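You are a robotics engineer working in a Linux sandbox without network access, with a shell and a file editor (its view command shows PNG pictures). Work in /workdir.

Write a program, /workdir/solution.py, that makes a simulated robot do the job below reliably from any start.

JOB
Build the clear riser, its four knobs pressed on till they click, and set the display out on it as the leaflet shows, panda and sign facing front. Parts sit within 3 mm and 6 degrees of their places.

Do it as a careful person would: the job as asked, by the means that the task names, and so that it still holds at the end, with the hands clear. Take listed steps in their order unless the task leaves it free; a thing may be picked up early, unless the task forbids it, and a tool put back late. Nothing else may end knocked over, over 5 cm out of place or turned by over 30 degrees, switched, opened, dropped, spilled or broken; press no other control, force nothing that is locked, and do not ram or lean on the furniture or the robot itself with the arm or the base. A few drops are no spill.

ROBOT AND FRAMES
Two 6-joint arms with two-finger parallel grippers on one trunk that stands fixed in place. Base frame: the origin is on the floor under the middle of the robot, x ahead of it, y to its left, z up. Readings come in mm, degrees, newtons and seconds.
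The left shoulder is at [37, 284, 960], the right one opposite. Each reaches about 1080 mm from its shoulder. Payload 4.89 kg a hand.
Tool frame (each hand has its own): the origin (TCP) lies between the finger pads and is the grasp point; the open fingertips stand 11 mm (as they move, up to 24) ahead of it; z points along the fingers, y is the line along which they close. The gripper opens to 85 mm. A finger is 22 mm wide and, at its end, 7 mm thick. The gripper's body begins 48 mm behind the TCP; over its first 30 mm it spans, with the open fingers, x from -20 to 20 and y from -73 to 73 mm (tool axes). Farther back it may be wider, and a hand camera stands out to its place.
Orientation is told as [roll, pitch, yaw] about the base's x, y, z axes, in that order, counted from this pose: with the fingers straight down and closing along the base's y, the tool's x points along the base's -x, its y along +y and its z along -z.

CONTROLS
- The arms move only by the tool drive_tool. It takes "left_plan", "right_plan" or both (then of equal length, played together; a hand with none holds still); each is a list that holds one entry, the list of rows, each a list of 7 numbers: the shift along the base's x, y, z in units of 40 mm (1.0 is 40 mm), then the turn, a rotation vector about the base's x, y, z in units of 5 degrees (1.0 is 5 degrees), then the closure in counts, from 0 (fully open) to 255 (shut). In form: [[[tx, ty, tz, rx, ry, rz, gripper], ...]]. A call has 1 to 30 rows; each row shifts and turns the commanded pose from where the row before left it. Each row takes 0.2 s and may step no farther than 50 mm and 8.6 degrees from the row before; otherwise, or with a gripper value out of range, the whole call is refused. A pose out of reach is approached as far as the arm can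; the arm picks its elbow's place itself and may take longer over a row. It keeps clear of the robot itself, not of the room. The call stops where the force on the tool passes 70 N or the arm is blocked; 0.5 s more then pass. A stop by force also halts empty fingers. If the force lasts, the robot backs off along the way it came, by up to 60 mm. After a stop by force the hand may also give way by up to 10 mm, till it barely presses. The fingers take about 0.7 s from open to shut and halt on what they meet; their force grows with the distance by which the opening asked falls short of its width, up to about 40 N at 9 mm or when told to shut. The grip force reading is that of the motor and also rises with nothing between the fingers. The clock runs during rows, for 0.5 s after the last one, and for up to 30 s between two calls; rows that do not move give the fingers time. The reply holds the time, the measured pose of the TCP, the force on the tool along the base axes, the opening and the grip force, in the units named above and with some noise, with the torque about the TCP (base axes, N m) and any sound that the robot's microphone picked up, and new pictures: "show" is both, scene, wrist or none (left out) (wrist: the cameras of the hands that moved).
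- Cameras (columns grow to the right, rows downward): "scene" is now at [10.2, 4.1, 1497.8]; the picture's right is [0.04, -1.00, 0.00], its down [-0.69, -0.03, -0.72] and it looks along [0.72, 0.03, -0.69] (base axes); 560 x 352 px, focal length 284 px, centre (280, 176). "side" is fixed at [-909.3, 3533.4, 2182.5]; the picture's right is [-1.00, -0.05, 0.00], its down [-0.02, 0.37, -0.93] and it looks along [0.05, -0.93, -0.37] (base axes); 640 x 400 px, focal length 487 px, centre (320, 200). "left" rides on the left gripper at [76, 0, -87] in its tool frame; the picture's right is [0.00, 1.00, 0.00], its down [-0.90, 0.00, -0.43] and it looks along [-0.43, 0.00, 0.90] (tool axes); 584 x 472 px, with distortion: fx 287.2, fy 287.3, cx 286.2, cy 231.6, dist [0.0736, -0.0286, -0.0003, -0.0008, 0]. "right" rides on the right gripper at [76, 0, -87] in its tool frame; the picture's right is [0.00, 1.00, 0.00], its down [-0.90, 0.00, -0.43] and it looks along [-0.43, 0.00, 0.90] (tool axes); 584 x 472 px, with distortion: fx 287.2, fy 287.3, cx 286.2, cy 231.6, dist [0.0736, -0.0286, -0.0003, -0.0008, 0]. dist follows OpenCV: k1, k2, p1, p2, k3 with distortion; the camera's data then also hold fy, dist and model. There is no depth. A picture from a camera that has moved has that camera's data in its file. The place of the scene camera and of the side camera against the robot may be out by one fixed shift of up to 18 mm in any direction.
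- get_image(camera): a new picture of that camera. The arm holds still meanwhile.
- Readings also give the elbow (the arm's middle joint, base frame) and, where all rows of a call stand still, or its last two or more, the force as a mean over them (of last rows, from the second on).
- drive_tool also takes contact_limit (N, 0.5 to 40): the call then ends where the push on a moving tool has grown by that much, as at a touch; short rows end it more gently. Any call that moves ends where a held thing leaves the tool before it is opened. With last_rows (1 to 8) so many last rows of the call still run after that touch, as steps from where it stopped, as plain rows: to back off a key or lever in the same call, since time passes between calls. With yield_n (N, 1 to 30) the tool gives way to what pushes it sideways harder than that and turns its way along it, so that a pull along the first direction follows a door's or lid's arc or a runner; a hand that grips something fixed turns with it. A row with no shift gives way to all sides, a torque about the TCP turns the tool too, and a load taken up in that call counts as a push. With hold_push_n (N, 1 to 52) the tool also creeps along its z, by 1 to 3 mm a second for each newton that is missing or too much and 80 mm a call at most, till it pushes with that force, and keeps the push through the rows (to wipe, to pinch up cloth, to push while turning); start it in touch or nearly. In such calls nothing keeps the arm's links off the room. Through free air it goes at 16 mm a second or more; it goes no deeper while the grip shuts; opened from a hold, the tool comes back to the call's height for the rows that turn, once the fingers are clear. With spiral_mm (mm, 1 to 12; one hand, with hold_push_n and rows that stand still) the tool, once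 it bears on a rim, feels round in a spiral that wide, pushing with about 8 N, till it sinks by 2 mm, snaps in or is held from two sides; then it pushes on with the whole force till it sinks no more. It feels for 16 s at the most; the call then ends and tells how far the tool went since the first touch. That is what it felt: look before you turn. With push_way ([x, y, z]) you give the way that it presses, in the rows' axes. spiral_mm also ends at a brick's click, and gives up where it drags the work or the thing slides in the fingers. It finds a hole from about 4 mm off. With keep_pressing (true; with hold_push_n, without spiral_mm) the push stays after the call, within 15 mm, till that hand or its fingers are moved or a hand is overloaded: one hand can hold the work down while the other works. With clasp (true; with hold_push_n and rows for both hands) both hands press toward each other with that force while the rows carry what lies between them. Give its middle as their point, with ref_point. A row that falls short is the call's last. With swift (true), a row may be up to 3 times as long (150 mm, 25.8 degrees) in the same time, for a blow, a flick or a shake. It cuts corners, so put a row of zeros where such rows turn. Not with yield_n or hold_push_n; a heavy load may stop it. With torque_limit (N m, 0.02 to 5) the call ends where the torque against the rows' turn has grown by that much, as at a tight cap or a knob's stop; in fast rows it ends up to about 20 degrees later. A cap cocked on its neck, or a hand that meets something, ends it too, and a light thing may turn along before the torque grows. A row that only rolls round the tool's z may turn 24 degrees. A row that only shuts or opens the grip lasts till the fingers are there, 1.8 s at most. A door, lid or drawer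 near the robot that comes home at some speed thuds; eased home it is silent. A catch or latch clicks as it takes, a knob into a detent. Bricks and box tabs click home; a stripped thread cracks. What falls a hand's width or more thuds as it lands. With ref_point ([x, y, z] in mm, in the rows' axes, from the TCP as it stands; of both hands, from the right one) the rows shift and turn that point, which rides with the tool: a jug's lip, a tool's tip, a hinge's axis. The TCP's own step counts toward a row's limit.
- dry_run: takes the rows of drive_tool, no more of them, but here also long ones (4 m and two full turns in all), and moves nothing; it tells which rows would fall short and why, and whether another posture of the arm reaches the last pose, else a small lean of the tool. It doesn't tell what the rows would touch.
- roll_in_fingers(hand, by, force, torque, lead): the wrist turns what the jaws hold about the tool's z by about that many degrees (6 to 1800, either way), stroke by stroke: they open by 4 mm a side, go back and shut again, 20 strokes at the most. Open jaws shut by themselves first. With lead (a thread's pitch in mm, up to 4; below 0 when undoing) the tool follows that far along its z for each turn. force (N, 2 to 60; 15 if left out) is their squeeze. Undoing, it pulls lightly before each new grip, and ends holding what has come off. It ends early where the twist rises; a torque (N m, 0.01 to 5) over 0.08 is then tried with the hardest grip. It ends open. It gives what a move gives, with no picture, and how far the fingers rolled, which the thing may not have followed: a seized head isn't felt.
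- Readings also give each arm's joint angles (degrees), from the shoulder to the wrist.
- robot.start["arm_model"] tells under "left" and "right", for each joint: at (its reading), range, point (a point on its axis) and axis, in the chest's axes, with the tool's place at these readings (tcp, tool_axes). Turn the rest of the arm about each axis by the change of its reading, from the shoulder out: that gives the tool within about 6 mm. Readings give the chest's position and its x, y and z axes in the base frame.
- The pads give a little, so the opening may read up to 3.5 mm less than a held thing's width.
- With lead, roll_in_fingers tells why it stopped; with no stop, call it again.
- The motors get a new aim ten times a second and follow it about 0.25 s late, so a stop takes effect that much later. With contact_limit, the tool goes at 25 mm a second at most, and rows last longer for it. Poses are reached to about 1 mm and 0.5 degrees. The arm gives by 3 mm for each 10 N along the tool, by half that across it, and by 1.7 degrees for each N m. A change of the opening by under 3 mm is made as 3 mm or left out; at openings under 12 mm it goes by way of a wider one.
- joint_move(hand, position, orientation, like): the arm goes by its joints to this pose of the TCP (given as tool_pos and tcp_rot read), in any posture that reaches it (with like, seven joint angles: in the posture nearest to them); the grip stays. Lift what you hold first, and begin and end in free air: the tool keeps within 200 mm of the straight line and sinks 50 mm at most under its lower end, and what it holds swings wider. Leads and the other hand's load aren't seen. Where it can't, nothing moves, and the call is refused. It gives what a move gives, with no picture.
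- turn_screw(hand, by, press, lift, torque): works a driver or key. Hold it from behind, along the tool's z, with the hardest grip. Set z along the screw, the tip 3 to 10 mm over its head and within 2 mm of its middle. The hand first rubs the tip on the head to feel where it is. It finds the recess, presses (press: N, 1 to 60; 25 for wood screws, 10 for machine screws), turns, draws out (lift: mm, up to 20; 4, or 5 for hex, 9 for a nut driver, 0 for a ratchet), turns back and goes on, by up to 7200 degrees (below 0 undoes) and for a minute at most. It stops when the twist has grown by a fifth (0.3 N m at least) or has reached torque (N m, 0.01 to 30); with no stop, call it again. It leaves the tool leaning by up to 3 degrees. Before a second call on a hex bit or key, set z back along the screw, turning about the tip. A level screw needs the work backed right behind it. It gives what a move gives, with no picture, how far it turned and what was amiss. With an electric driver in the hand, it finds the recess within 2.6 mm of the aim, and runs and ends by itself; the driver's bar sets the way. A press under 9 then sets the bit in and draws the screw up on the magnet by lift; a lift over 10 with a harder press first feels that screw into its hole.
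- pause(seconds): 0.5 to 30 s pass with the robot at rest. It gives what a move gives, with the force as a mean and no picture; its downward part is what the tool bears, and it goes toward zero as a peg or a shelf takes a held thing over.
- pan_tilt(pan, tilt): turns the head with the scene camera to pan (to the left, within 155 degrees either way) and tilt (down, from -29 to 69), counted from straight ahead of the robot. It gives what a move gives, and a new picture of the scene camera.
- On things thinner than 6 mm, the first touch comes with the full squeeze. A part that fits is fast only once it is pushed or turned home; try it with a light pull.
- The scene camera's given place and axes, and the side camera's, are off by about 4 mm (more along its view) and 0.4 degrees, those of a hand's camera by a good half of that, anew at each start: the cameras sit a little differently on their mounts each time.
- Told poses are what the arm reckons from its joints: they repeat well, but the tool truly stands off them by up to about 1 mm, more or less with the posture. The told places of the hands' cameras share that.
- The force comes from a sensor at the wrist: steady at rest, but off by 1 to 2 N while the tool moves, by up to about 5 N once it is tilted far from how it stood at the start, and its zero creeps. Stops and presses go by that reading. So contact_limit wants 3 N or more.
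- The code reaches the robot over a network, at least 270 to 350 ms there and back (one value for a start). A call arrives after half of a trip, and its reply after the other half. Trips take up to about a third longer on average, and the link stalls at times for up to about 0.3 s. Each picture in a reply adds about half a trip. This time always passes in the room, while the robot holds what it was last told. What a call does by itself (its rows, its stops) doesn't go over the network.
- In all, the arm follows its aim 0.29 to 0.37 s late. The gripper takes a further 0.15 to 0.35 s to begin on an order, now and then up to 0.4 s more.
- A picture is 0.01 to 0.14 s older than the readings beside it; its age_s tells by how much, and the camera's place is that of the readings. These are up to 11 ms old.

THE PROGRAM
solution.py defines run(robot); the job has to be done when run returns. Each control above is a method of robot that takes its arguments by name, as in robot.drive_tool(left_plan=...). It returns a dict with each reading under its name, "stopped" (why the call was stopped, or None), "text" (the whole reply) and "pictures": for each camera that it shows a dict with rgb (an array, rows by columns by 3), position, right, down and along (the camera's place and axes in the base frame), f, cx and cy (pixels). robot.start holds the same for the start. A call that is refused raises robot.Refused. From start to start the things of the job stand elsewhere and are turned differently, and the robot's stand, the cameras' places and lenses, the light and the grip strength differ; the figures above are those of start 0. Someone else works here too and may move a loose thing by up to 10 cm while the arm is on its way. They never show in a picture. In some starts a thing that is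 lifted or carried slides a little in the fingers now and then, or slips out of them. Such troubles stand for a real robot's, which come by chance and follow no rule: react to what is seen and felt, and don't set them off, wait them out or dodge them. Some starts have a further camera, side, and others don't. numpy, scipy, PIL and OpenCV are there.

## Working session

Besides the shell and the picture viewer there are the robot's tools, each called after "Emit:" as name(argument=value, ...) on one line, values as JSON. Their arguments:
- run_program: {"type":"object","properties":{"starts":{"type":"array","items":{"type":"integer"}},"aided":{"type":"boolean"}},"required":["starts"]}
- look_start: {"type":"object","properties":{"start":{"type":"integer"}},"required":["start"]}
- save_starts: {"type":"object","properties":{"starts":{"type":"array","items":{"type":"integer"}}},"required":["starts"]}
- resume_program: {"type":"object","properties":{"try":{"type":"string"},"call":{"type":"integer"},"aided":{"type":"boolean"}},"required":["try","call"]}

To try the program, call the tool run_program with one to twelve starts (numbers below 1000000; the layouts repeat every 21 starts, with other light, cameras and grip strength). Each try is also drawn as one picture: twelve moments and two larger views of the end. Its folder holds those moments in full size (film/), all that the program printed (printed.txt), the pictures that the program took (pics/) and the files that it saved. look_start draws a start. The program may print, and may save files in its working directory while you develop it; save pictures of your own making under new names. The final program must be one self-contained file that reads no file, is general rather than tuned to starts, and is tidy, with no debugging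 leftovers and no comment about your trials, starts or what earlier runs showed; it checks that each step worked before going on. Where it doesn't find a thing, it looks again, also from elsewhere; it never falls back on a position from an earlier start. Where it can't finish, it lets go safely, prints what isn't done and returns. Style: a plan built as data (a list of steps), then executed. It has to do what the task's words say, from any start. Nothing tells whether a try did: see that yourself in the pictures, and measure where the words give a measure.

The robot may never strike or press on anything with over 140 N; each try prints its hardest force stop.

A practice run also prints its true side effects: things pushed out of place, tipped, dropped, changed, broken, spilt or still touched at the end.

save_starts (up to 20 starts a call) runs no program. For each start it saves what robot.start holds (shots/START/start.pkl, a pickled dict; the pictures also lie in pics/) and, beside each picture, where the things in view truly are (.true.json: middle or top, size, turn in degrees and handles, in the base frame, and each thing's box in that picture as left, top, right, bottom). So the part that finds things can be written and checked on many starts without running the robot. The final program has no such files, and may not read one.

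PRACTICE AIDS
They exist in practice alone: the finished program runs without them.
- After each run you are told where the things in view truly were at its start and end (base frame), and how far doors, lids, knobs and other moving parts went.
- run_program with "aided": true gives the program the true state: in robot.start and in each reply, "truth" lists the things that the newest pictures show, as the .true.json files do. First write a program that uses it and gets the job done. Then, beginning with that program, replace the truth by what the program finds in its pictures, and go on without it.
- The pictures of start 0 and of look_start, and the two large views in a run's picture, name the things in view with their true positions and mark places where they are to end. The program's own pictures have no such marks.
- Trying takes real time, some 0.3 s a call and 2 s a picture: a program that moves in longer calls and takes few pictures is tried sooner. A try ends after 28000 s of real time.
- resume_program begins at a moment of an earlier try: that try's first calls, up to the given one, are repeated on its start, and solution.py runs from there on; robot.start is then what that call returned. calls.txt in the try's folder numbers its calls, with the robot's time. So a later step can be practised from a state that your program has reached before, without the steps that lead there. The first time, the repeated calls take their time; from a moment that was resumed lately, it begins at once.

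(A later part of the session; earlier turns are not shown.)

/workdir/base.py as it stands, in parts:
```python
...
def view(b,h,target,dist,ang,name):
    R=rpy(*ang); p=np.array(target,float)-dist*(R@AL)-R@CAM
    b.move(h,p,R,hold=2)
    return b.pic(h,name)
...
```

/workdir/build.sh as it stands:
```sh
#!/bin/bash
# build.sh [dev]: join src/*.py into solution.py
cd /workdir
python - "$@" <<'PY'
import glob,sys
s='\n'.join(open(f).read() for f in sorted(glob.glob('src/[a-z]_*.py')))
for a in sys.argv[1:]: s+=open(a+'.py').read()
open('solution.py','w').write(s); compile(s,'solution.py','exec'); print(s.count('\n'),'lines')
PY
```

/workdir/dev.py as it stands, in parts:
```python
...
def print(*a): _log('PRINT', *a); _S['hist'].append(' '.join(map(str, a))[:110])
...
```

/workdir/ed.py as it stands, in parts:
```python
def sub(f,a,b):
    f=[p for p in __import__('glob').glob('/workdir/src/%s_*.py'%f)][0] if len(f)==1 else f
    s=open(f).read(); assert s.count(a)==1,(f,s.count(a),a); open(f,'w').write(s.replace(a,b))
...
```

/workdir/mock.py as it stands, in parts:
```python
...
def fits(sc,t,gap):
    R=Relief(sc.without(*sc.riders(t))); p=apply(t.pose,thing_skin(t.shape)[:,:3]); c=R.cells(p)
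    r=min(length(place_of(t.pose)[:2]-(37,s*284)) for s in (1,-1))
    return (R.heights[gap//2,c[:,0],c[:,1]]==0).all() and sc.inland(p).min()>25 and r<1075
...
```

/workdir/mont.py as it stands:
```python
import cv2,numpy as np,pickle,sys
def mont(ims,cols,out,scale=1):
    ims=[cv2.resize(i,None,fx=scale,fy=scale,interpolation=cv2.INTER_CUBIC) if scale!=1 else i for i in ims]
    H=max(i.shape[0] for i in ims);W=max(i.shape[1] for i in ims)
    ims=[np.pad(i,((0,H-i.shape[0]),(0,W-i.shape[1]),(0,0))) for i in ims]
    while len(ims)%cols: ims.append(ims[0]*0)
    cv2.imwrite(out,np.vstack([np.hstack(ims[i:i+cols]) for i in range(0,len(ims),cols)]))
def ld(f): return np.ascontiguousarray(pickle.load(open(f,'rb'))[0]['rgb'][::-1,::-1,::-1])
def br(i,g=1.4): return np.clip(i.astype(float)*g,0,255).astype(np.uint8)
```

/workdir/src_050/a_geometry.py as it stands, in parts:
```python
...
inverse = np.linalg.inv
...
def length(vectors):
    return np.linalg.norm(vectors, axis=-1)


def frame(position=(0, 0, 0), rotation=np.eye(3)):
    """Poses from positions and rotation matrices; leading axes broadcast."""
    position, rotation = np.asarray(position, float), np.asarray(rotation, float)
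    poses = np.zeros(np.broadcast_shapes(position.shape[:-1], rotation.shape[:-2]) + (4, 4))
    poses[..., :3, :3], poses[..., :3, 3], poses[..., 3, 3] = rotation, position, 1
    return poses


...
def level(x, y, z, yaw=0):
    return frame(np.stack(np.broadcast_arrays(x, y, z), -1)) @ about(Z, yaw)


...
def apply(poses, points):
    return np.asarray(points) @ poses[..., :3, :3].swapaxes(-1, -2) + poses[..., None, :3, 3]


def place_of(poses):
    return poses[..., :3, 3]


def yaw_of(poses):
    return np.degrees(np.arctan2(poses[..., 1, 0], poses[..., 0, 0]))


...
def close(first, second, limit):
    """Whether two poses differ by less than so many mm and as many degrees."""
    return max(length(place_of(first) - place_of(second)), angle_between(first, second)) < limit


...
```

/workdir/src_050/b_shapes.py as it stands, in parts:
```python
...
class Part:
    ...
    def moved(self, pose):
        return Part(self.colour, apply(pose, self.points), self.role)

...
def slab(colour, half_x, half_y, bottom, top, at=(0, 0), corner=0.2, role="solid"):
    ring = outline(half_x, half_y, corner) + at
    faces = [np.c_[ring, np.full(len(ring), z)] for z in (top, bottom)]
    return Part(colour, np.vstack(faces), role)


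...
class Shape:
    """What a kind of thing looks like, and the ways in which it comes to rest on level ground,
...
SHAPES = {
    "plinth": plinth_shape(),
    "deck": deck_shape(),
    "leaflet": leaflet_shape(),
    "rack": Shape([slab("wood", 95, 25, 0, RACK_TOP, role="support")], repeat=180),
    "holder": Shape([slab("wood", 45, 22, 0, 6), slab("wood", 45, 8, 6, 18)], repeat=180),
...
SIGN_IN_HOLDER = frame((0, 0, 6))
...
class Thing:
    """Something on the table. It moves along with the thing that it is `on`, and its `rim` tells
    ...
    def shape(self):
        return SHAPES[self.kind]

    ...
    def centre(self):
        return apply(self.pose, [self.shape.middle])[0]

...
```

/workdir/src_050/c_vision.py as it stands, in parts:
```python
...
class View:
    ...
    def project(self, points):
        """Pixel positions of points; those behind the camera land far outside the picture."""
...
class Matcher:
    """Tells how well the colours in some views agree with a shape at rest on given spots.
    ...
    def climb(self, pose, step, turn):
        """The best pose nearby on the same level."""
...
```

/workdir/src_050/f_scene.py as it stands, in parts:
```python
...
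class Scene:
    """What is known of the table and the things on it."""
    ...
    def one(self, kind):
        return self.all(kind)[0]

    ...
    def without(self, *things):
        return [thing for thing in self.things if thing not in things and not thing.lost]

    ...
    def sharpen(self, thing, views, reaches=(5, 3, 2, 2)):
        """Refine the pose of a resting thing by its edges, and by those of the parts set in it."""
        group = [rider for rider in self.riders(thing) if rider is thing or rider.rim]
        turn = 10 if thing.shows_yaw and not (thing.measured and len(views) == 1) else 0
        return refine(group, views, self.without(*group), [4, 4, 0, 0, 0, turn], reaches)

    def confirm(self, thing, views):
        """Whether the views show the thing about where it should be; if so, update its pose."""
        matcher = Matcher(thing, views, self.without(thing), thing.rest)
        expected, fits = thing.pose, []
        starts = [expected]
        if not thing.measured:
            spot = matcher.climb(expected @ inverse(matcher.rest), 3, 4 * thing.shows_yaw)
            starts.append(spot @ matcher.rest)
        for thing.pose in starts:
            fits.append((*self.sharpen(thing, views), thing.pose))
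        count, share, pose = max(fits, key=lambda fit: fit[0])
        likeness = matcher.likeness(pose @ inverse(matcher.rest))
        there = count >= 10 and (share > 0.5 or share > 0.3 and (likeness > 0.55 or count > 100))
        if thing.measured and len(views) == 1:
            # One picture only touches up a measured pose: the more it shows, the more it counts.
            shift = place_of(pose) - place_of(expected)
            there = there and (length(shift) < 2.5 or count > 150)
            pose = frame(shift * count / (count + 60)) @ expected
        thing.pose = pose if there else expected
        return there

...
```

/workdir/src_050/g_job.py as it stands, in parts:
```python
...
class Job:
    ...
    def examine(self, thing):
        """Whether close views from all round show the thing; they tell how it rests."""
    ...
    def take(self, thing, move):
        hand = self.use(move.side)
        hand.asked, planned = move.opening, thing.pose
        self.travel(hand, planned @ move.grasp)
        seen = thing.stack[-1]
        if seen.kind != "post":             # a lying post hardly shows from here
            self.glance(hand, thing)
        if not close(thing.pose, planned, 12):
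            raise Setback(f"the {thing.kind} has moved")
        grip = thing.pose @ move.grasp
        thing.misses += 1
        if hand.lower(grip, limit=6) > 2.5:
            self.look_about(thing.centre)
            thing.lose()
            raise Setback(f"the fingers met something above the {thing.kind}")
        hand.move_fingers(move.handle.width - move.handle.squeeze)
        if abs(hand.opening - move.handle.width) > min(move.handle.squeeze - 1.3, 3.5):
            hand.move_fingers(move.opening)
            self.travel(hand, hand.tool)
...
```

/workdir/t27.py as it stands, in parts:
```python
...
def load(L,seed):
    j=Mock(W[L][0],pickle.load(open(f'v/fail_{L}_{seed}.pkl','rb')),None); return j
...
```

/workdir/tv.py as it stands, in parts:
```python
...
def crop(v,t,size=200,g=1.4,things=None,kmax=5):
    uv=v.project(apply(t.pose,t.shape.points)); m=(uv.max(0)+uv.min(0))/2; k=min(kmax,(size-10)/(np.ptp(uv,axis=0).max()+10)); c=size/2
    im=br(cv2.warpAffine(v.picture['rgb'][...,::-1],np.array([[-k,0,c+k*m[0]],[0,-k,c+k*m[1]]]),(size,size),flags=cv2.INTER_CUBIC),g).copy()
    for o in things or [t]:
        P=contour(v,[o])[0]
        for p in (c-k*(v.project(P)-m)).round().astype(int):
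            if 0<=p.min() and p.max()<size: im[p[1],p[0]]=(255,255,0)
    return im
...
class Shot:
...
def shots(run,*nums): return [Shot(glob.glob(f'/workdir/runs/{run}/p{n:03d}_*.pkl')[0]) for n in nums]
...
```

```bash
cd /workdir && cat > t72.py <<'E'
from tv import *
s=shots('051_start148',41)[0]
t=s.scene.one('sign in holder'); print(place_of(t.pose),t.measured,t.shows_yaw,t.rest,[x.kind for x in s.scene.one('sign').stack])
sh=Scene.sharpen
def sp(self,th,v,*a):
    p=place_of(th.pose); r=sh(self,th,v,*a); print(p,'->',place_of(th.pose),yaw_of(th.pose),r); return r
Scene.sharpen=sp
print(s.scene.confirm(t,[s.view]),place_of(t.pose))
print([o for o in s.truth if 'sign' in o['name']])
E
python t72.py; sed -n 243,362p src/b_shapes.py
```

```text
[ 693.5 -304.6  740. ] False True upright ['sign in holder']
[ 693.5 -304.6  740. ] -> [ 694.3 -306.   740. ] 81.25024705805863 (np.int64(262), np.float64(0.5515789473684211))
[ 696. -308.  740.] -> [ 695.9 -306.1  740. ] 77.33326112425287 (np.int64(110), np.float64(0.2879581151832461))
True [ 694.3 -306.   740. ]
[{'name': 'cocoa sign', 'centre': [695.0, -305.0, 776.0], 'size': [80.0, 4.0, 60.0], 'yaw': -98.0, 'tilt': 0, 'foot_top_z': [746.0, 806.0]}, {'name': 'sign rest', 'centre': [695.0, -305.0, 749.0], 'size': [94.0, 44.0, 18.0], 'yaw': -98.0, 'tilt': 0, 'foot_top_z': [740.0, 758.0]}]

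class Thing:
    """Something on the table. It moves along with the thing that it is `on`, and its `rim` tells
    how deep it sits in a hole of that thing, or over a peg."""

    def __init__(self, kind, pose, on=None, rim=0, lost=False):
        self.kind, self.on, self.rim, self.lost = kind, on, rim, lost
        self.pose, self.misses = pose, 0
        self.measured = False       # whether its yaw is known better than one picture tells it
        self.seats = []             # where it was last bound for, and where it was taken from

    @property
    def pose(self):
        return self.on.pose @ self.local if self.on else self.local

    @pose.setter
    def pose(self, pose):
        self.local = inverse(self.on.pose) @ pose if self.on else pose

    @property
    def seat(self):
        return Seat(self.on, self.local, self.rim)

    def lose(self):
        self.lost, self.seats = True, [self.seat]

    def turn_toward(self, pose):
        """Where a half turn leaves it looking the same, take the turn nearer to this pose."""
        if self.shape.repeat == 180 and self.rest == "upright":
            self.pose = self.pose @ about(Z, 180 * (angle_between(self.pose, pose) > 90))

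    def attach(self, base):
        pose, self.on = self.pose, base
        self.pose = pose

    @property
    def shape(self):
        return SHAPES[self.kind]

    @property
    def centre(self):
        return apply(self.pose, [self.shape.middle])[0]

    @property
    def rest(self):
        up = self.pose[2]
        return max(RESTS, key=lambda rest: tipped(rest)[2] @ up)

    @property
    def lies(self):
        return 0 < RESTS[self.rest][0] < 180

    @property
    def shows_yaw(self):
        return self.shape.repeat > 15 or self.lies

    @property
    def loose(self):
        return self.kind in PORTABLE and self.on is None

    @property
    def stack(self):
        """The bodies that can shift on their own, from the table up to the one it belongs to."""
        return (self.on.stack if self.on else []) + ([] if self.rim else [self])

    def rides_on(self, other):
        return self is other or (self.on is not None and self.on.rides_on(other))


@dataclass
class Seat:
    """A place for a thing, in the frame of the thing under it or, without one, on the table."""
    base: Thing
    place: np.ndarray
    rim: float = 0

    @property
    def pose(self):
        return self.base.pose @ self.place if self.base else self.place

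    def holds(self, thing):
        """Whether the thing sits here, well within what the job allows."""
        miss, repeat = inverse(self.pose) @ thing.pose, thing.shape.repeat
        turn = abs((yaw_of(miss) + repeat / 2) % repeat - repeat / 2) * thing.shows_yaw
        near = length(place_of(miss)) < (3 if thing.kind == "deck" or thing.misses > 1 else 2)
        return thing.on is self.base and near and max(turn, tilt_of(miss)) < 4

    def receive(self, thing):
        thing.on, thing.local, thing.rim, thing.measured = self.base, self.place, self.rim, False


# --------------------------------------------------------------------------------- the gripper

OPEN = 85.3


def fingertip(opening):
    """How far the fingertips stand ahead of the TCP; they swing forward as they close."""
    return np.sqrt(57.5 ** 2 - (opening / 2 - 5.5) ** 2) - 33


def finger_parts(opening):
    """Pad, back and knuckle of both fingers in the tool frame, from rows of
    (half width, inner y, outer y, z)."""
    y, tip = opening / 2, fingertip(opening)
    pad = [(11, y, y + 7.3, tip), (11, y, y + 7.3, tip - 37.5)]
    back = [(8, y + 7, y + 11, tip - 6), (8, y + 7, y + 12.7, tip - 8),
            (11, y + 7, y + 14, tip - 37.5)]
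    knuckle = [(13.5, y + 3, y + 14, tip - 37.5), (19.5, y + 2, y + 31, tip - 49),
               (19.5, 8, 62 + y / 4, -75)]
    return [Part("", np.array([(sx * half, sy * edge, z) for half, *edges, z in rows
                               for edge in edges for sx in (-1, 1)]))
            for rows in (pad, back, knuckle) for sy in (-1, 1)]


PALM = slab("", 22, 30, -80, -49)
WRIST = [drum("", 42, -150, -80), slab("", 30, 26, -125, -72, (72, 0)),
         slab("", 12, 26, -120, -68, (-48, 0))]
FOREARM = drum("", 62, -300, -150)
```

```bash
cd /workdir && python - <<'E'
import json,glob,collections
C=collections.defaultdict(collections.Counter)
for f in glob.glob('shots/*/**/*.true.json',recursive=True):
    d=json.load(open(f)); T=d if isinstance(d,list) else d.get('things',d)
    for o in T:
        if isinstance(o,dict) and 'size' in o: C[o['name']][tuple(o['size'])]+=1
for k,v in C.items(): print(k,dict(v))
E
sed -n 150,242p src/b_shapes.py
```

```text
riser plinth {(380.0, 190.0, 32.0): 80}
riser post {(15.0, 15.0, 113.0): 320}
clear riser deck {(360.0, 115.0, 30.0): 80}
small cocoa tub {(58.0, 46.0, 88.0): 160}
panda ornament {(52.0, 52.0, 80.0): 80}
oblong sweet dish {(56.0, 102.0, 20.0): 80}
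foil truffle {(22.0, 22.0, 20.0): 232}
roast sample tin {(37.0, 37.0, 62.0): 240}
cocoa sign {(80.0, 4.0, 60.0): 8}
POST_HOLES = [(-163, 73.5), (163, 73.5), (-163, -2.5), (163, -2.5)]
SOCKETS = {"yellow": (-125, -60), "orange": (-55, -60), "blue": (15, -60)}
SLOT = (110, -60)
MARKS = {"green tub": (-112, -3.1), "red tub": (-43, -3.1), "panda": (28.1, -3.1),
         "dish": (103.2, -3.1)}
RACK_HOLES = [(x, 0) for x in (-72, -24, 24, 72)]
PLINTH_TOP, RACK_TOP, DECK_TOP, DISH_FLOOR, SHOULDER = 20, 18, 5, 4, 98


def plinth_shape():
    flat = dict(bottom=PLINTH_TOP - 0.1, top=PLINTH_TOP + 0.1, role="print")
    parts = [slab("wood", 189.8, 94.7, 0, PLINTH_TOP, role="support"),
             slab("brass", 44.8, 8, PLINTH_TOP, PLINTH_TOP + 12, SLOT)]
    parts += [drum("", 3.9, at=at, **flat) for at in POST_HOLES]
    for colour, (x, y) in SOCKETS.items():
        parts += [drum(colour, 19.6, at=(x, y), **flat),
                  slab(colour, 22, 6.8, at=(x, y - 28.1), **flat)]
    return Shape(parts)


def deck_shape():
    line = dict(bottom=DECK_TOP - 0.5, top=DECK_TOP - 0.4, role="line")
    return Shape([slab("line", 30.3, 24.3, at=MARKS["green tub"], corner=4, **line),
                  slab("line", 30.3, 24.3, at=MARKS["red tub"], corner=4, **line),
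                  drum("line", 27.4, at=MARKS["panda"], **line),
                  slab("line", 29.3, 51.3, at=MARKS["dish"], corner=4, **line),
                  slab("", 180, 57.5, 0, DECK_TOP, role="clear"),
                  slab("", 148, 2, DECK_TOP, 30, (0, 55.5), role="clear")])


def tin_shape(colour):
    return Shape([drum(colour, 17.6, 0, 49.5), drum(colour, 18.3, 49.5, 61.5),
                  drum("label", 17.8, 19, 40, role="print")], 15, ("upright", "lying 0"))


def tub_shape(colour):
    return Shape([soft_box(colour, 27.4, 21.3, 0, 84, 3.4), soft_box(colour, 29, 23, 76.6, 88, 3.9),
                  slab("label", 20.1, 21.5, 15.6, 60.8, role="print")],
                 180, ("upright", "lying 0", "lying 90"))


def dish_shape():
    walls = [slab("", 1.5, 48, 0, 20, (x, 0), role="clear") for x in (-26.3, 26.3)]
    walls += [slab("", 25, 1.5, 0, 20, (0, y), role="clear") for y in (-49.3, 49.3)]
    return Shape([slab("rim", 26.5, 49.4, 19.7, 19.8, corner=11, role="line"), *walls,
                  slab("paper glare", 20, 43, 0, DISH_FLOOR - 1, corner=8, role="floor")],
                 180, ("upright", "upside down", "lying 0"))


def panda_shape():
    parts = [drum("lawn", 26.3, 0, 5.5), egg("paper glare", (0, 2.9, 26.4), (20.3, 18, 21.7)),
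             egg("paper glare", (0, -0.2, 58.9), (18.7, 16.4, 16.4))]
    for side in (-1, 1):
        parts += [egg("black", (side * 13.1, 0.6, 73.2), (5.6, 2.7, 5.8)),
                  egg("black", (side * 6.3, -13, 59.5), (4.5, 3, 5)),
                  egg("black", (side * 15.1, -6.2, 36.8), (5.8, 12.6, 6), (21.5, 0, -19.5 * side)),
                  egg("black", (side * 12.4, -14.7, 15.5), (8.2, 10.6, 6.9))]
    return Shape(parts, rests=("upright", *LYING))


def leaflet_shape():
    parts = [slab("paper label", 211, 1.5, 1, 70, role="print"), slab("", 212, 1, 0, 304)]
    return Shape([part.moved(about(X, -29.5)) for part in parts])


SHAPES = {
    "plinth": plinth_shape(),
    "deck": deck_shape(),
    "leaflet": leaflet_shape(),
    "rack": Shape([slab("wood", 95, 25, 0, RACK_TOP, role="support")], repeat=180),
    "holder": Shape([slab("wood", 45, 22, 0, 6), slab("wood", 45, 8, 6, 18)], repeat=180),
    "post": Shape([drum("gleam", 3.6, 0, 13), drum("gleam", 7.5, 13, SHOULDER),
                   drum("gleam", 7.5, SHOULDER - 0.1, SHOULDER + 0.1, role="print"),
                   lathe("gleam", [(3.8, SHOULDER), (3.8, 112), (2.6, 113.3)])], 15,
                  ("lying 0", "propped")),
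    "sign": Shape([slab("purple", 40, 2, 0, 60)],
                  rests=("lying 270", "lying 90", "upright", "lying 0")),
    "knob": Shape([lathe("brass", [(10, 0), (9.9, 13.5), (9, 16.3), (5.5, 18)]),
                   drum("black", 4, -0.1, 0.1, role="print")],
                  15, ("upright", "lying 0", "upside down")),
    "dish": dish_shape(),
    "panda": panda_shape(),
    "truffle": Shape([lathe("foil", [(10.6, 0), (10.8, 7), (10.6, 11), (9.3, 14.5), (6.3, 17.3),
                                     (2.5, 19.5)]), drum("foil", 10.6, -0.1, 0.1, role="print")],
                     15, ("upright", "lying 0", "on its head")),
    **{f"{colour} tin": tin_shape(colour) for colour in SOCKETS},
    **{f"{colour} tub": tub_shape(colour) for colour in ("green", "red")},
}
PORTABLE = set(SHAPES) - {"plinth", "deck", "leaflet", "rack", "holder"}
SIGN_IN_HOLDER = frame((0, 0, 6))
SHAPES["sign in holder"] = Shape(
    [SHAPES["sign"].parts[0].moved(SIGN_IN_HOLDER), *SHAPES["holder"].parts], repeat=180)
```

```bash
cd /workdir && cat > t73.py <<'E'
from tv import *
import collections
C=collections.Counter()
fs=sorted(glob.glob('runs/051_start*/p*_take_*.pkl'))
ims=[]
for f in fs:
    d=pickle.load(open(f,'rb'))
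    for o in d['truth']:
        if 'rest' in o['name']: C[tuple(o['size'])]+=1
print(C)
# draw the model at the true pose
for run,n in (('051_start148',41),('051_start148',44),('051_start155',41),('051_start149',41),('051_start147',41),('051_start154',41)):
    s=shots(run,n)[0]; o=[o for o in s.truth if 'rest' in o['name']][0]
    t=Thing('holder',level(*o['centre'][:2],740,o['yaw']))
    ims.append(crop(s.view,t,390))
mont(ims,3,'v/a.png')
E
python t73.py
```

```text
Counter({(94.0, 44.0, 18.0): 31})Traceback (most recent call last):
  File "/workdir/t73.py", line 13, in <module>
    s=shots(run,n)[0]; o=[o for o in s.truth if 'rest' in o['name']][0]
                         ~~~~~~~~~~~~~~~~~~~~~~~~~~~~~~~~~~~~~~~~~~~^^^
IndexError: list index out of range
```

```bash
cd /workdir && cat > t73.py <<'E'
from tv import *
import collections
ims=[]
for f in sorted(glob.glob('runs/051_start*/p*_take_*.pkl'))+sorted(glob.glob('runs/051_start*/p*_overview_*.pkl')):
    d=pickle.load(open(f,'rb'))
    o=[o for o in d['truth'] if 'rest' in o['name']]
    if not o: continue
    if 'take' in f and 'sign' not in d['step']: continue
    s=Shot(f); o=o[0]
    t=Thing('holder',level(*o['centre'][:2],740,o['yaw']))
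    uv=s.view.project(apply(t.pose,t.shape.points))
    if uv.min()<0 or (uv.max(0)>s.view.size).any(): continue
    ims.append(crop(s.view,t,300))
print(len(ims))
mont(ims[:6]+ims[-10:],4,'v/a.png')
E
python t73.py
```

```text
6
```

View /workdir/v/a.png

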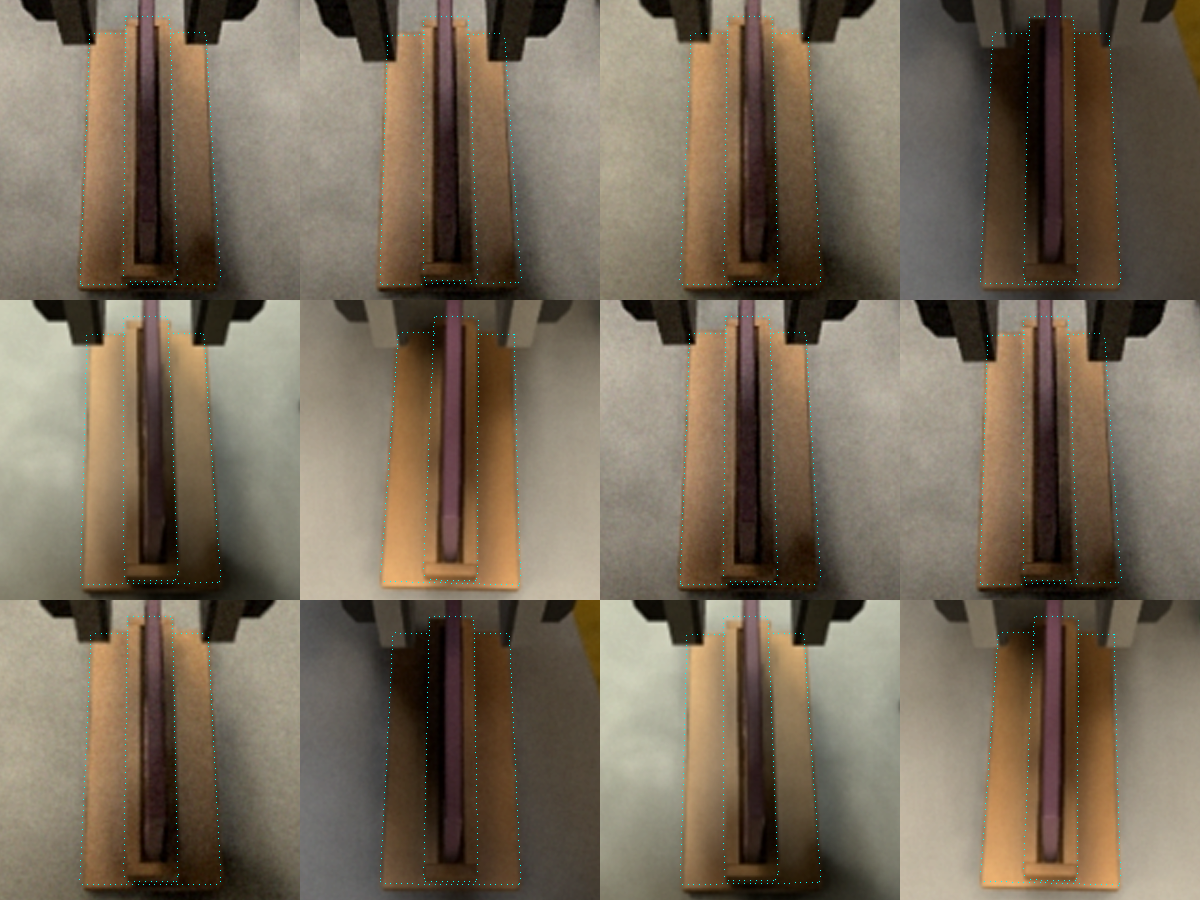

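```bash
cd /workdir && cat > t71.py <<'E'
from tv import *
fs=sorted(glob.glob('runs/0[2345][0-9]_start*/p*_take_*.pkl'))
R={}
for L,U in ((45,45),(47,45),(47,44.8)):
  SHAPES['holder']=Shape([slab("wood", L, 22, 0, 6), slab("wood", U, 8, 6, 18)], repeat=180)
  SHAPES["sign in holder"] = Shape([SHAPES["sign"].parts[0].moved(SIGN_IN_HOLDER), *SHAPES["holder"].parts], repeat=180)
  E=[]
  for f in fs:
    d=pickle.load(open(f,'rb'))
    if 'sign' not in str(d.get('step')) : continue
    try: s=Shot(f)
    except Exception as e: continue
    h=[t for t in s.things if t.kind in('sign in holder',)]
    if not h: continue
    t=h[0]; sc=s.scene; views=[s.view]
    tr=[o for o in s.truth if 'sign' in o['name']]
    if not tr: continue
    def err(p): return (apply(inverse(p),[tr[0]['centre']])[0])[:2]
    exp=t.pose
    for dx in (0,-3,3,-5,5):
        t.pose=exp@frame((dx,0,0)); ok=sc.confirm(t,views); E.append((dx,*err(t.pose),ok))
  E=np.array(E)
  for dx in (0,-3,3,-5,5):
    e=E[E[:,0]==dx]; print(L,U,dx,len(e),'mean',e[:,1:3].mean(0).round(2).tolist(),'sd',e[:,1:3].std(0).round(2).tolist(),'max',abs(e[:,1]).max().round(1),'n>2.5',(abs(e[:,1])>2.5).sum(),'ok',e[:,3].mean())
E
python t71.py 2>&1 | tail -70
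```

```text
45 45 0 47 mean [-0.17, 0.01] sd [0.99, 0.48] max 2.0 n>2.5 0 ok 1.0
45 45 -3 47 mean [1.1, 0.01] sd [1.31, 0.47] max 6.0 n>2.5 4 ok 1.0
45 45 3 47 mean [-1.88, 0.03] sd [1.79, 0.46] max 7.0 n>2.5 9 ok 1.0
45 45 -5 47 mean [2.99, 0.01] sd [2.39, 0.48] max 6.5 n>2.5 27 ok 1.0
45 45 5 47 mean [-3.25, 0.05] sd [2.33, 0.48] max 7.0 n>2.5 25 ok 1.0
47 45 0 47 mean [-0.15, 0.02] sd [0.89, 0.47] max 2.5 n>2.5 1 ok 1.0
47 45 -3 47 mean [0.78, 0.01] sd [1.13, 0.47] max 5.7 n>2.5 2 ok 1.0
47 45 3 47 mean [-1.23, 0.03] sd [1.74, 0.47] max 5.9 n>2.5 6 ok 1.0
47 45 -5 47 mean [2.51, 0.0] sd [1.95, 0.48] max 6.0 n>2.5 23 ok 1.0
47 45 5 47 mean [-2.82, 0.03] sd [2.25, 0.49] max 6.2 n>2.5 28 ok 1.0
47 44.8 0 47 mean [-0.13, 0.01] sd [0.83, 0.47] max 2.2 n>2.5 0 ok 1.0
47 44.8 -3 47 mean [0.84, 0.01] sd [1.25, 0.47] max 5.8 n>2.5 4 ok 1.0
47 44.8 3 47 mean [-1.31, 0.02] sd [1.84, 0.47] max 5.8 n>2.5 8 ok 1.0
47 44.8 -5 47 mean [2.75, 0.0] sd [1.88, 0.48] max 6.1 n>2.5 26 ok 1.0
47 44.8 5 47 mean [-3.13, 0.05] sd [2.14, 0.48] max 6.1 n>2.5 30 ok 1.0
```

```bash
cd /workdir && cat ed.py && python - <<'E'
from ed import *
sub('b','''Shape([slab("wood", 45, 22, 0, 6), slab("wood", 45, 8, 6, 18)], repeat=180)''','''Shape([slab("wood", 47, 22, 0, 6), slab("wood", 44.8, 8, 6, 18)], repeat=180)''')
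sub('f','''        count, share, pose = max(fits, key=lambda fit: fit[0])
        likeness''','''        count, share, pose = fits[-1] if fits[-1][0] > 1.1 * fits[0][0] else fits[0]
        likeness''')
sub('g','''        if not close(thing.pose, planned, 12):
            raise Setback''','''        if not close(thing.pose, planned, 12):
            if thing.loose:                 # it may also have been tipped over
                self.examine(thing)
            raise Setback''')
E
diff -r src src_050; cat > t74.py <<'E'
# confirm: old rule against new rule, on all take shots with truth
from tv import *
import collections
fs=sorted(glob.glob('runs/051_start*/p*_take_*.pkl')+glob.glob('runs/03[23]_start*/p*_take_*.pkl'))
NAMES={'sign in holder':'sign','holder':'rest','rack':'block'}
E=collections.defaultdict(list)
for f in fs:
    try: s=Shot(f)
    except Exception: continue
    tool=place_of(s.tool)
    c=[t for t in s.things if not t.lost and not t.rim and t.kind not in('leaflet','post')]
    t=min(c,key=lambda t:length(t.centre[:2]-tool[:2]))
    if length(t.centre[:2]-tool[:2])>40 or t.measured: continue
    tr=[o for o in s.truth if NAMES.get(t.kind,t.kind).split()[-1] in o['name'] and length(np.array(o['centre'][:2])-t.centre[:2])<8]
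    if not tr: continue
    sc=s.scene; views=[s.view]; m=Matcher(t,views,sc.without(t),t.rest); exp=t.pose
    spot=m.climb(exp@inverse(m.rest),3,4*t.shows_yaw); fits=[]
    for t.pose in (exp,spot@m.rest):
        n,sh=sc.sharpen(t,views); fits.append((n,length(t.centre[:2]-tr[0]['centre'][:2])))
    E[t.kind.split()[-1]].append((max(fits,key=lambda f:f[0])[1],(fits[1] if fits[1][0]>1.1*fits[0][0] else fits[0])[1]))
for k,v in E.items(): v=np.array(v); print(k,len(v),'rms',np.sqrt((v**2).mean(0)).round(2).tolist(),'max',v.max(0).round(1).tolist())
E
python t74.py
```

```text
def sub(f,a,b):
    f=[p for p in __import__('glob').glob('/workdir/src/%s_*.py'%f)][0] if len(f)==1 else f
    s=open(f).read(); assert s.count(a)==1,(f,s.count(a),a); open(f,'w').write(s.replace(a,b))
def between(f,a,z,b):
    """replace from a up to (not including) z"""
    f=[p for p in __import__('glob').glob('/workdir/src/%s_*.py'%f)][0] if len(f)==1 else f
    s=open(f).read(); assert s.count(a)==1,(f,s.count(a),a); i=s.index(a); j=s.index(z,i+1) if z else len(s); open(f,'w').write(s[:i]+b+s[j:])
diff -r src/b_shapes.py src_050/b_shapes.py
220c220
<     "holder": Shape([slab("wood", 47, 22, 0, 6), slab("wood", 44.8, 8, 6, 18)], repeat=180),
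---
>     "holder": Shape([slab("wood", 45, 22, 0, 6), slab("wood", 45, 8, 6, 18)], repeat=180),
diff -r src/f_scene.py src_050/f_scene.py
49c49
<         count, share, pose = fits[-1] if fits[-1][0] > 1.1 * fits[0][0] else fits[0]
---
>         count, share, pose = max(fits, key=lambda fit: fit[0])
diff -r src/g_job.py src_050/g_job.py
218,219d217
<             if thing.loose:                 # it may also have been tipped over
<                 self.examine(thing)
tin 114 rms [1.03, 1.03] max [2.5, 2.5]
knob 38 rms [0.8, 0.8] max [1.7, 1.7]
tub 84 rms [0.86, 0.86] max [2.0, 2.0]
dish 34 rms [0.68, 0.68] max [1.2, 1.2]
panda 39 rms [0.85, 0.85] max [1.7, 1.7]
truffle 119 rms [1.37, 1.38] max [5.3, 5.3]
holder 23 rms [1.48, 1.49] max [5.8, 5.8]
rack 10 rms [0.92, 0.92] max [1.6, 1.6]
```

```bash
cd /workdir && cat >> t74.py <<'E'
E
sed -e 's/^    E\[t.kind.split/    if t.kind=="truffle" and fits[0][1]>1.9: print(f,fits,t.rest,place_of(t.pose),tr[0])\n    E[t.kind.split/' t74.py > t75.py; python t75.py | cut -c1-330
```

```text
runs/032_start96/p134_take_r.pkl [(np.int64(33), np.float64(2.8704960189851634)), (np.int64(42), np.float64(4.039451766620826))] upright [ 975.  -272.5  740. ] {'name': 'foil truffle', 'centre': [971.0, -272.0, 750.0], 'size': [22.0, 22.0, 20.0], 'yaw': 67.0, 'tilt': 96, 'foot_top_z': [734.0, 766.0]}
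runs/032_start96/p142_take_r.pkl [(np.int64(25), np.float64(2.828231814039321)), (np.int64(38), np.float64(4.013537489163065))] upright [ 974.9 -272.7  740. ] {'name': 'foil truffle', 'centre': [971.0, -272.0, 750.0], 'size': [22.0, 22.0, 20.0], 'yaw': 67.0, 'tilt': 96, 'foot_top_z': [734.0, 766.0]}
runs/032_start96/p150_take_r.pkl [(np.int64(33), np.float64(3.450721145775103)), (np.int64(48), np.float64(4.8247605511396525))] upright [ 975.7 -272.2  740. ] {'name': 'foil truffle', 'centre': [971.0, -271.0, 750.0], 'size': [22.0, 22.0, 20.0], 'yaw': 67.0, 'tilt': 96, 'foot_top_z': [734.0, 766.0]}
runs/032_start96/p158_take_r.pkl [(np.int64(35), np.float64(2.9816843590886566)), (np.int64(44), np.float64(4.82037180259828))] upright [ 975.7 -271.   740. ] {'name': 'foil truffle', 'centre': [971.0, -270.0, 750.0], 'size': [22.0, 22.0, 20.0], 'yaw': 68.0, 'tilt': 96, 'foot_top_z': [734.0, 766.0]}
runs/032_start96/p166_take_r.pkl [(np.int64(38), np.float64(3.0094451577462937)), (np.int64(38), np.float64(4.375379752119376))] upright [ 975.3 -270.8  740. ] {'name': 'foil truffle', 'centre': [971.0, -270.0, 750.0], 'size': [22.0, 22.0, 20.0], 'yaw': 68.0, 'tilt': 96, 'foot_top_z': [734.0, 766.0]}
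runs/032_start96/p174_take_r.pkl [(np.int64(33), np.float64(3.2644751824069673)), (np.int64(40), np.float64(3.720108601888219))] upright [ 975.7 -271.6  740. ] {'name': 'foil truffle', 'centre': [972.0, -271.0, 750.0], 'size': [22.0, 22.0, 20.0], 'yaw': 69.0, 'tilt': 96, 'foot_top_z': [734.0, 766.0]}
runs/032_start96/p182_take_r.pkl [(np.int64(27), np.float64(3.114318084319105)), (np.int64(46), np.float64(5.330416251606824))] upright [ 977.2 -272.1  740. ] {'name': 'foil truffle', 'centre': [972.0, -271.0, 750.0], 'size': [22.0, 22.0, 20.0], 'yaw': 69.0, 'tilt': 96, 'foot_top_z': [734.0, 766.0]}
runs/032_start98/p158_take_r.pkl [(np.int64(34), np.float64(4.370252073136263)), (np.int64(36), np.float64(3.82541027243426))] upright [ 797.2 -302.1  740. ] {'name': 'foil truffle', 'centre': [794.0, -300.0, 750.0], 'size': [22.0, 22.0, 20.0], 'yaw': 37.0, 'tilt': 96, 'foot_top_z': [734.0, 766.0]}
runs/032_start98/p166_take_r.pkl [(np.int64(73), np.float64(3.6790001362914158)), (np.int64(70), np.float64(3.754950600074352))] lying 0 [ 797.2 -305.8  750.8] {'name': 'foil truffle', 'centre': [794.0, -300.0, 750.0], 'size': [22.0, 22.0, 20.0], 'yaw': 37.0, 'tilt': 96, 'foot_top_z': [734.0, 766.0]}
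runs/033_start111/p104_take_r.pkl [(np.int64(46), np.float64(2.4165109786697325)), (np.int64(46), np.float64(2.4135502838549727))] upright [ 808.2 -112.9  854. ] {'name': 'foil truffle', 'centre': [806.0, -112.0, 864.0], 'size': [22.0, 22.0, 20.0], 'yaw': 45.0, 'tilt': 0, 'foot_top_z': [854.0, 873.0]}
tin 114 rms [1.03, 1.03] max [2.5, 2.5]
knob 38 rms [0.8, 0.8] max [1.7, 1.7]
tub 84 rms [0.86, 0.86] max [2.0, 2.0]
dish 34 rms [0.68, 0.68] max [1.2, 1.2]
panda 39 rms [0.85, 0.85] max [1.7, 1.7]
truffle 119 rms [1.37, 1.38] max [5.3, 5.3]
holder 23 rms [1.48, 1.49] max [5.8, 5.8]
rack 10 rms [0.92, 0.92] max [1.6, 1.6]
```

```bash
cd /workdir && cp -r src src_052 && ./build.sh && awk 'length>100' solution.py | wc -l && python -m pyflakes solution.py 2>&1 | head; cp solution.py solution_052.py; head -30 solution.py
```

```text
2176 lines
0
python3.13: No module named pyflakes
"""Build the clear riser and set the cocoa display out on it as the leaflet shows.

The hand cameras find every part and are calibrated on the deck's printed outlines. The plinth
is drawn to where both arms reach it. Each step of PLAN then looks at its part, chooses a grasp
that is free at both ends, carries the part low, seats it by touch and looks at the result.
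Lengths are in mm, angles in degrees, forces in newtons; poses are 4x4 matrices in the base frame.
"""
from contextlib import suppress
from dataclasses import dataclass, field
from functools import cache, cached_property
from itertools import compress, islice, product

import cv2
import numpy as np
from scipy.ndimage import map_coordinates
from scipy.optimize import least_squares
from scipy.spatial import ConvexHull
from scipy.spatial.transform import Rotation

TABLE = 740.0
X, Y, Z = np.eye(3)
inverse = np.linalg.inv


class Setback(Exception):
    """An attempt went wrong in a way that another look and another try may mend."""


class Failure(Exception):
    """The job cannot go on."""
```

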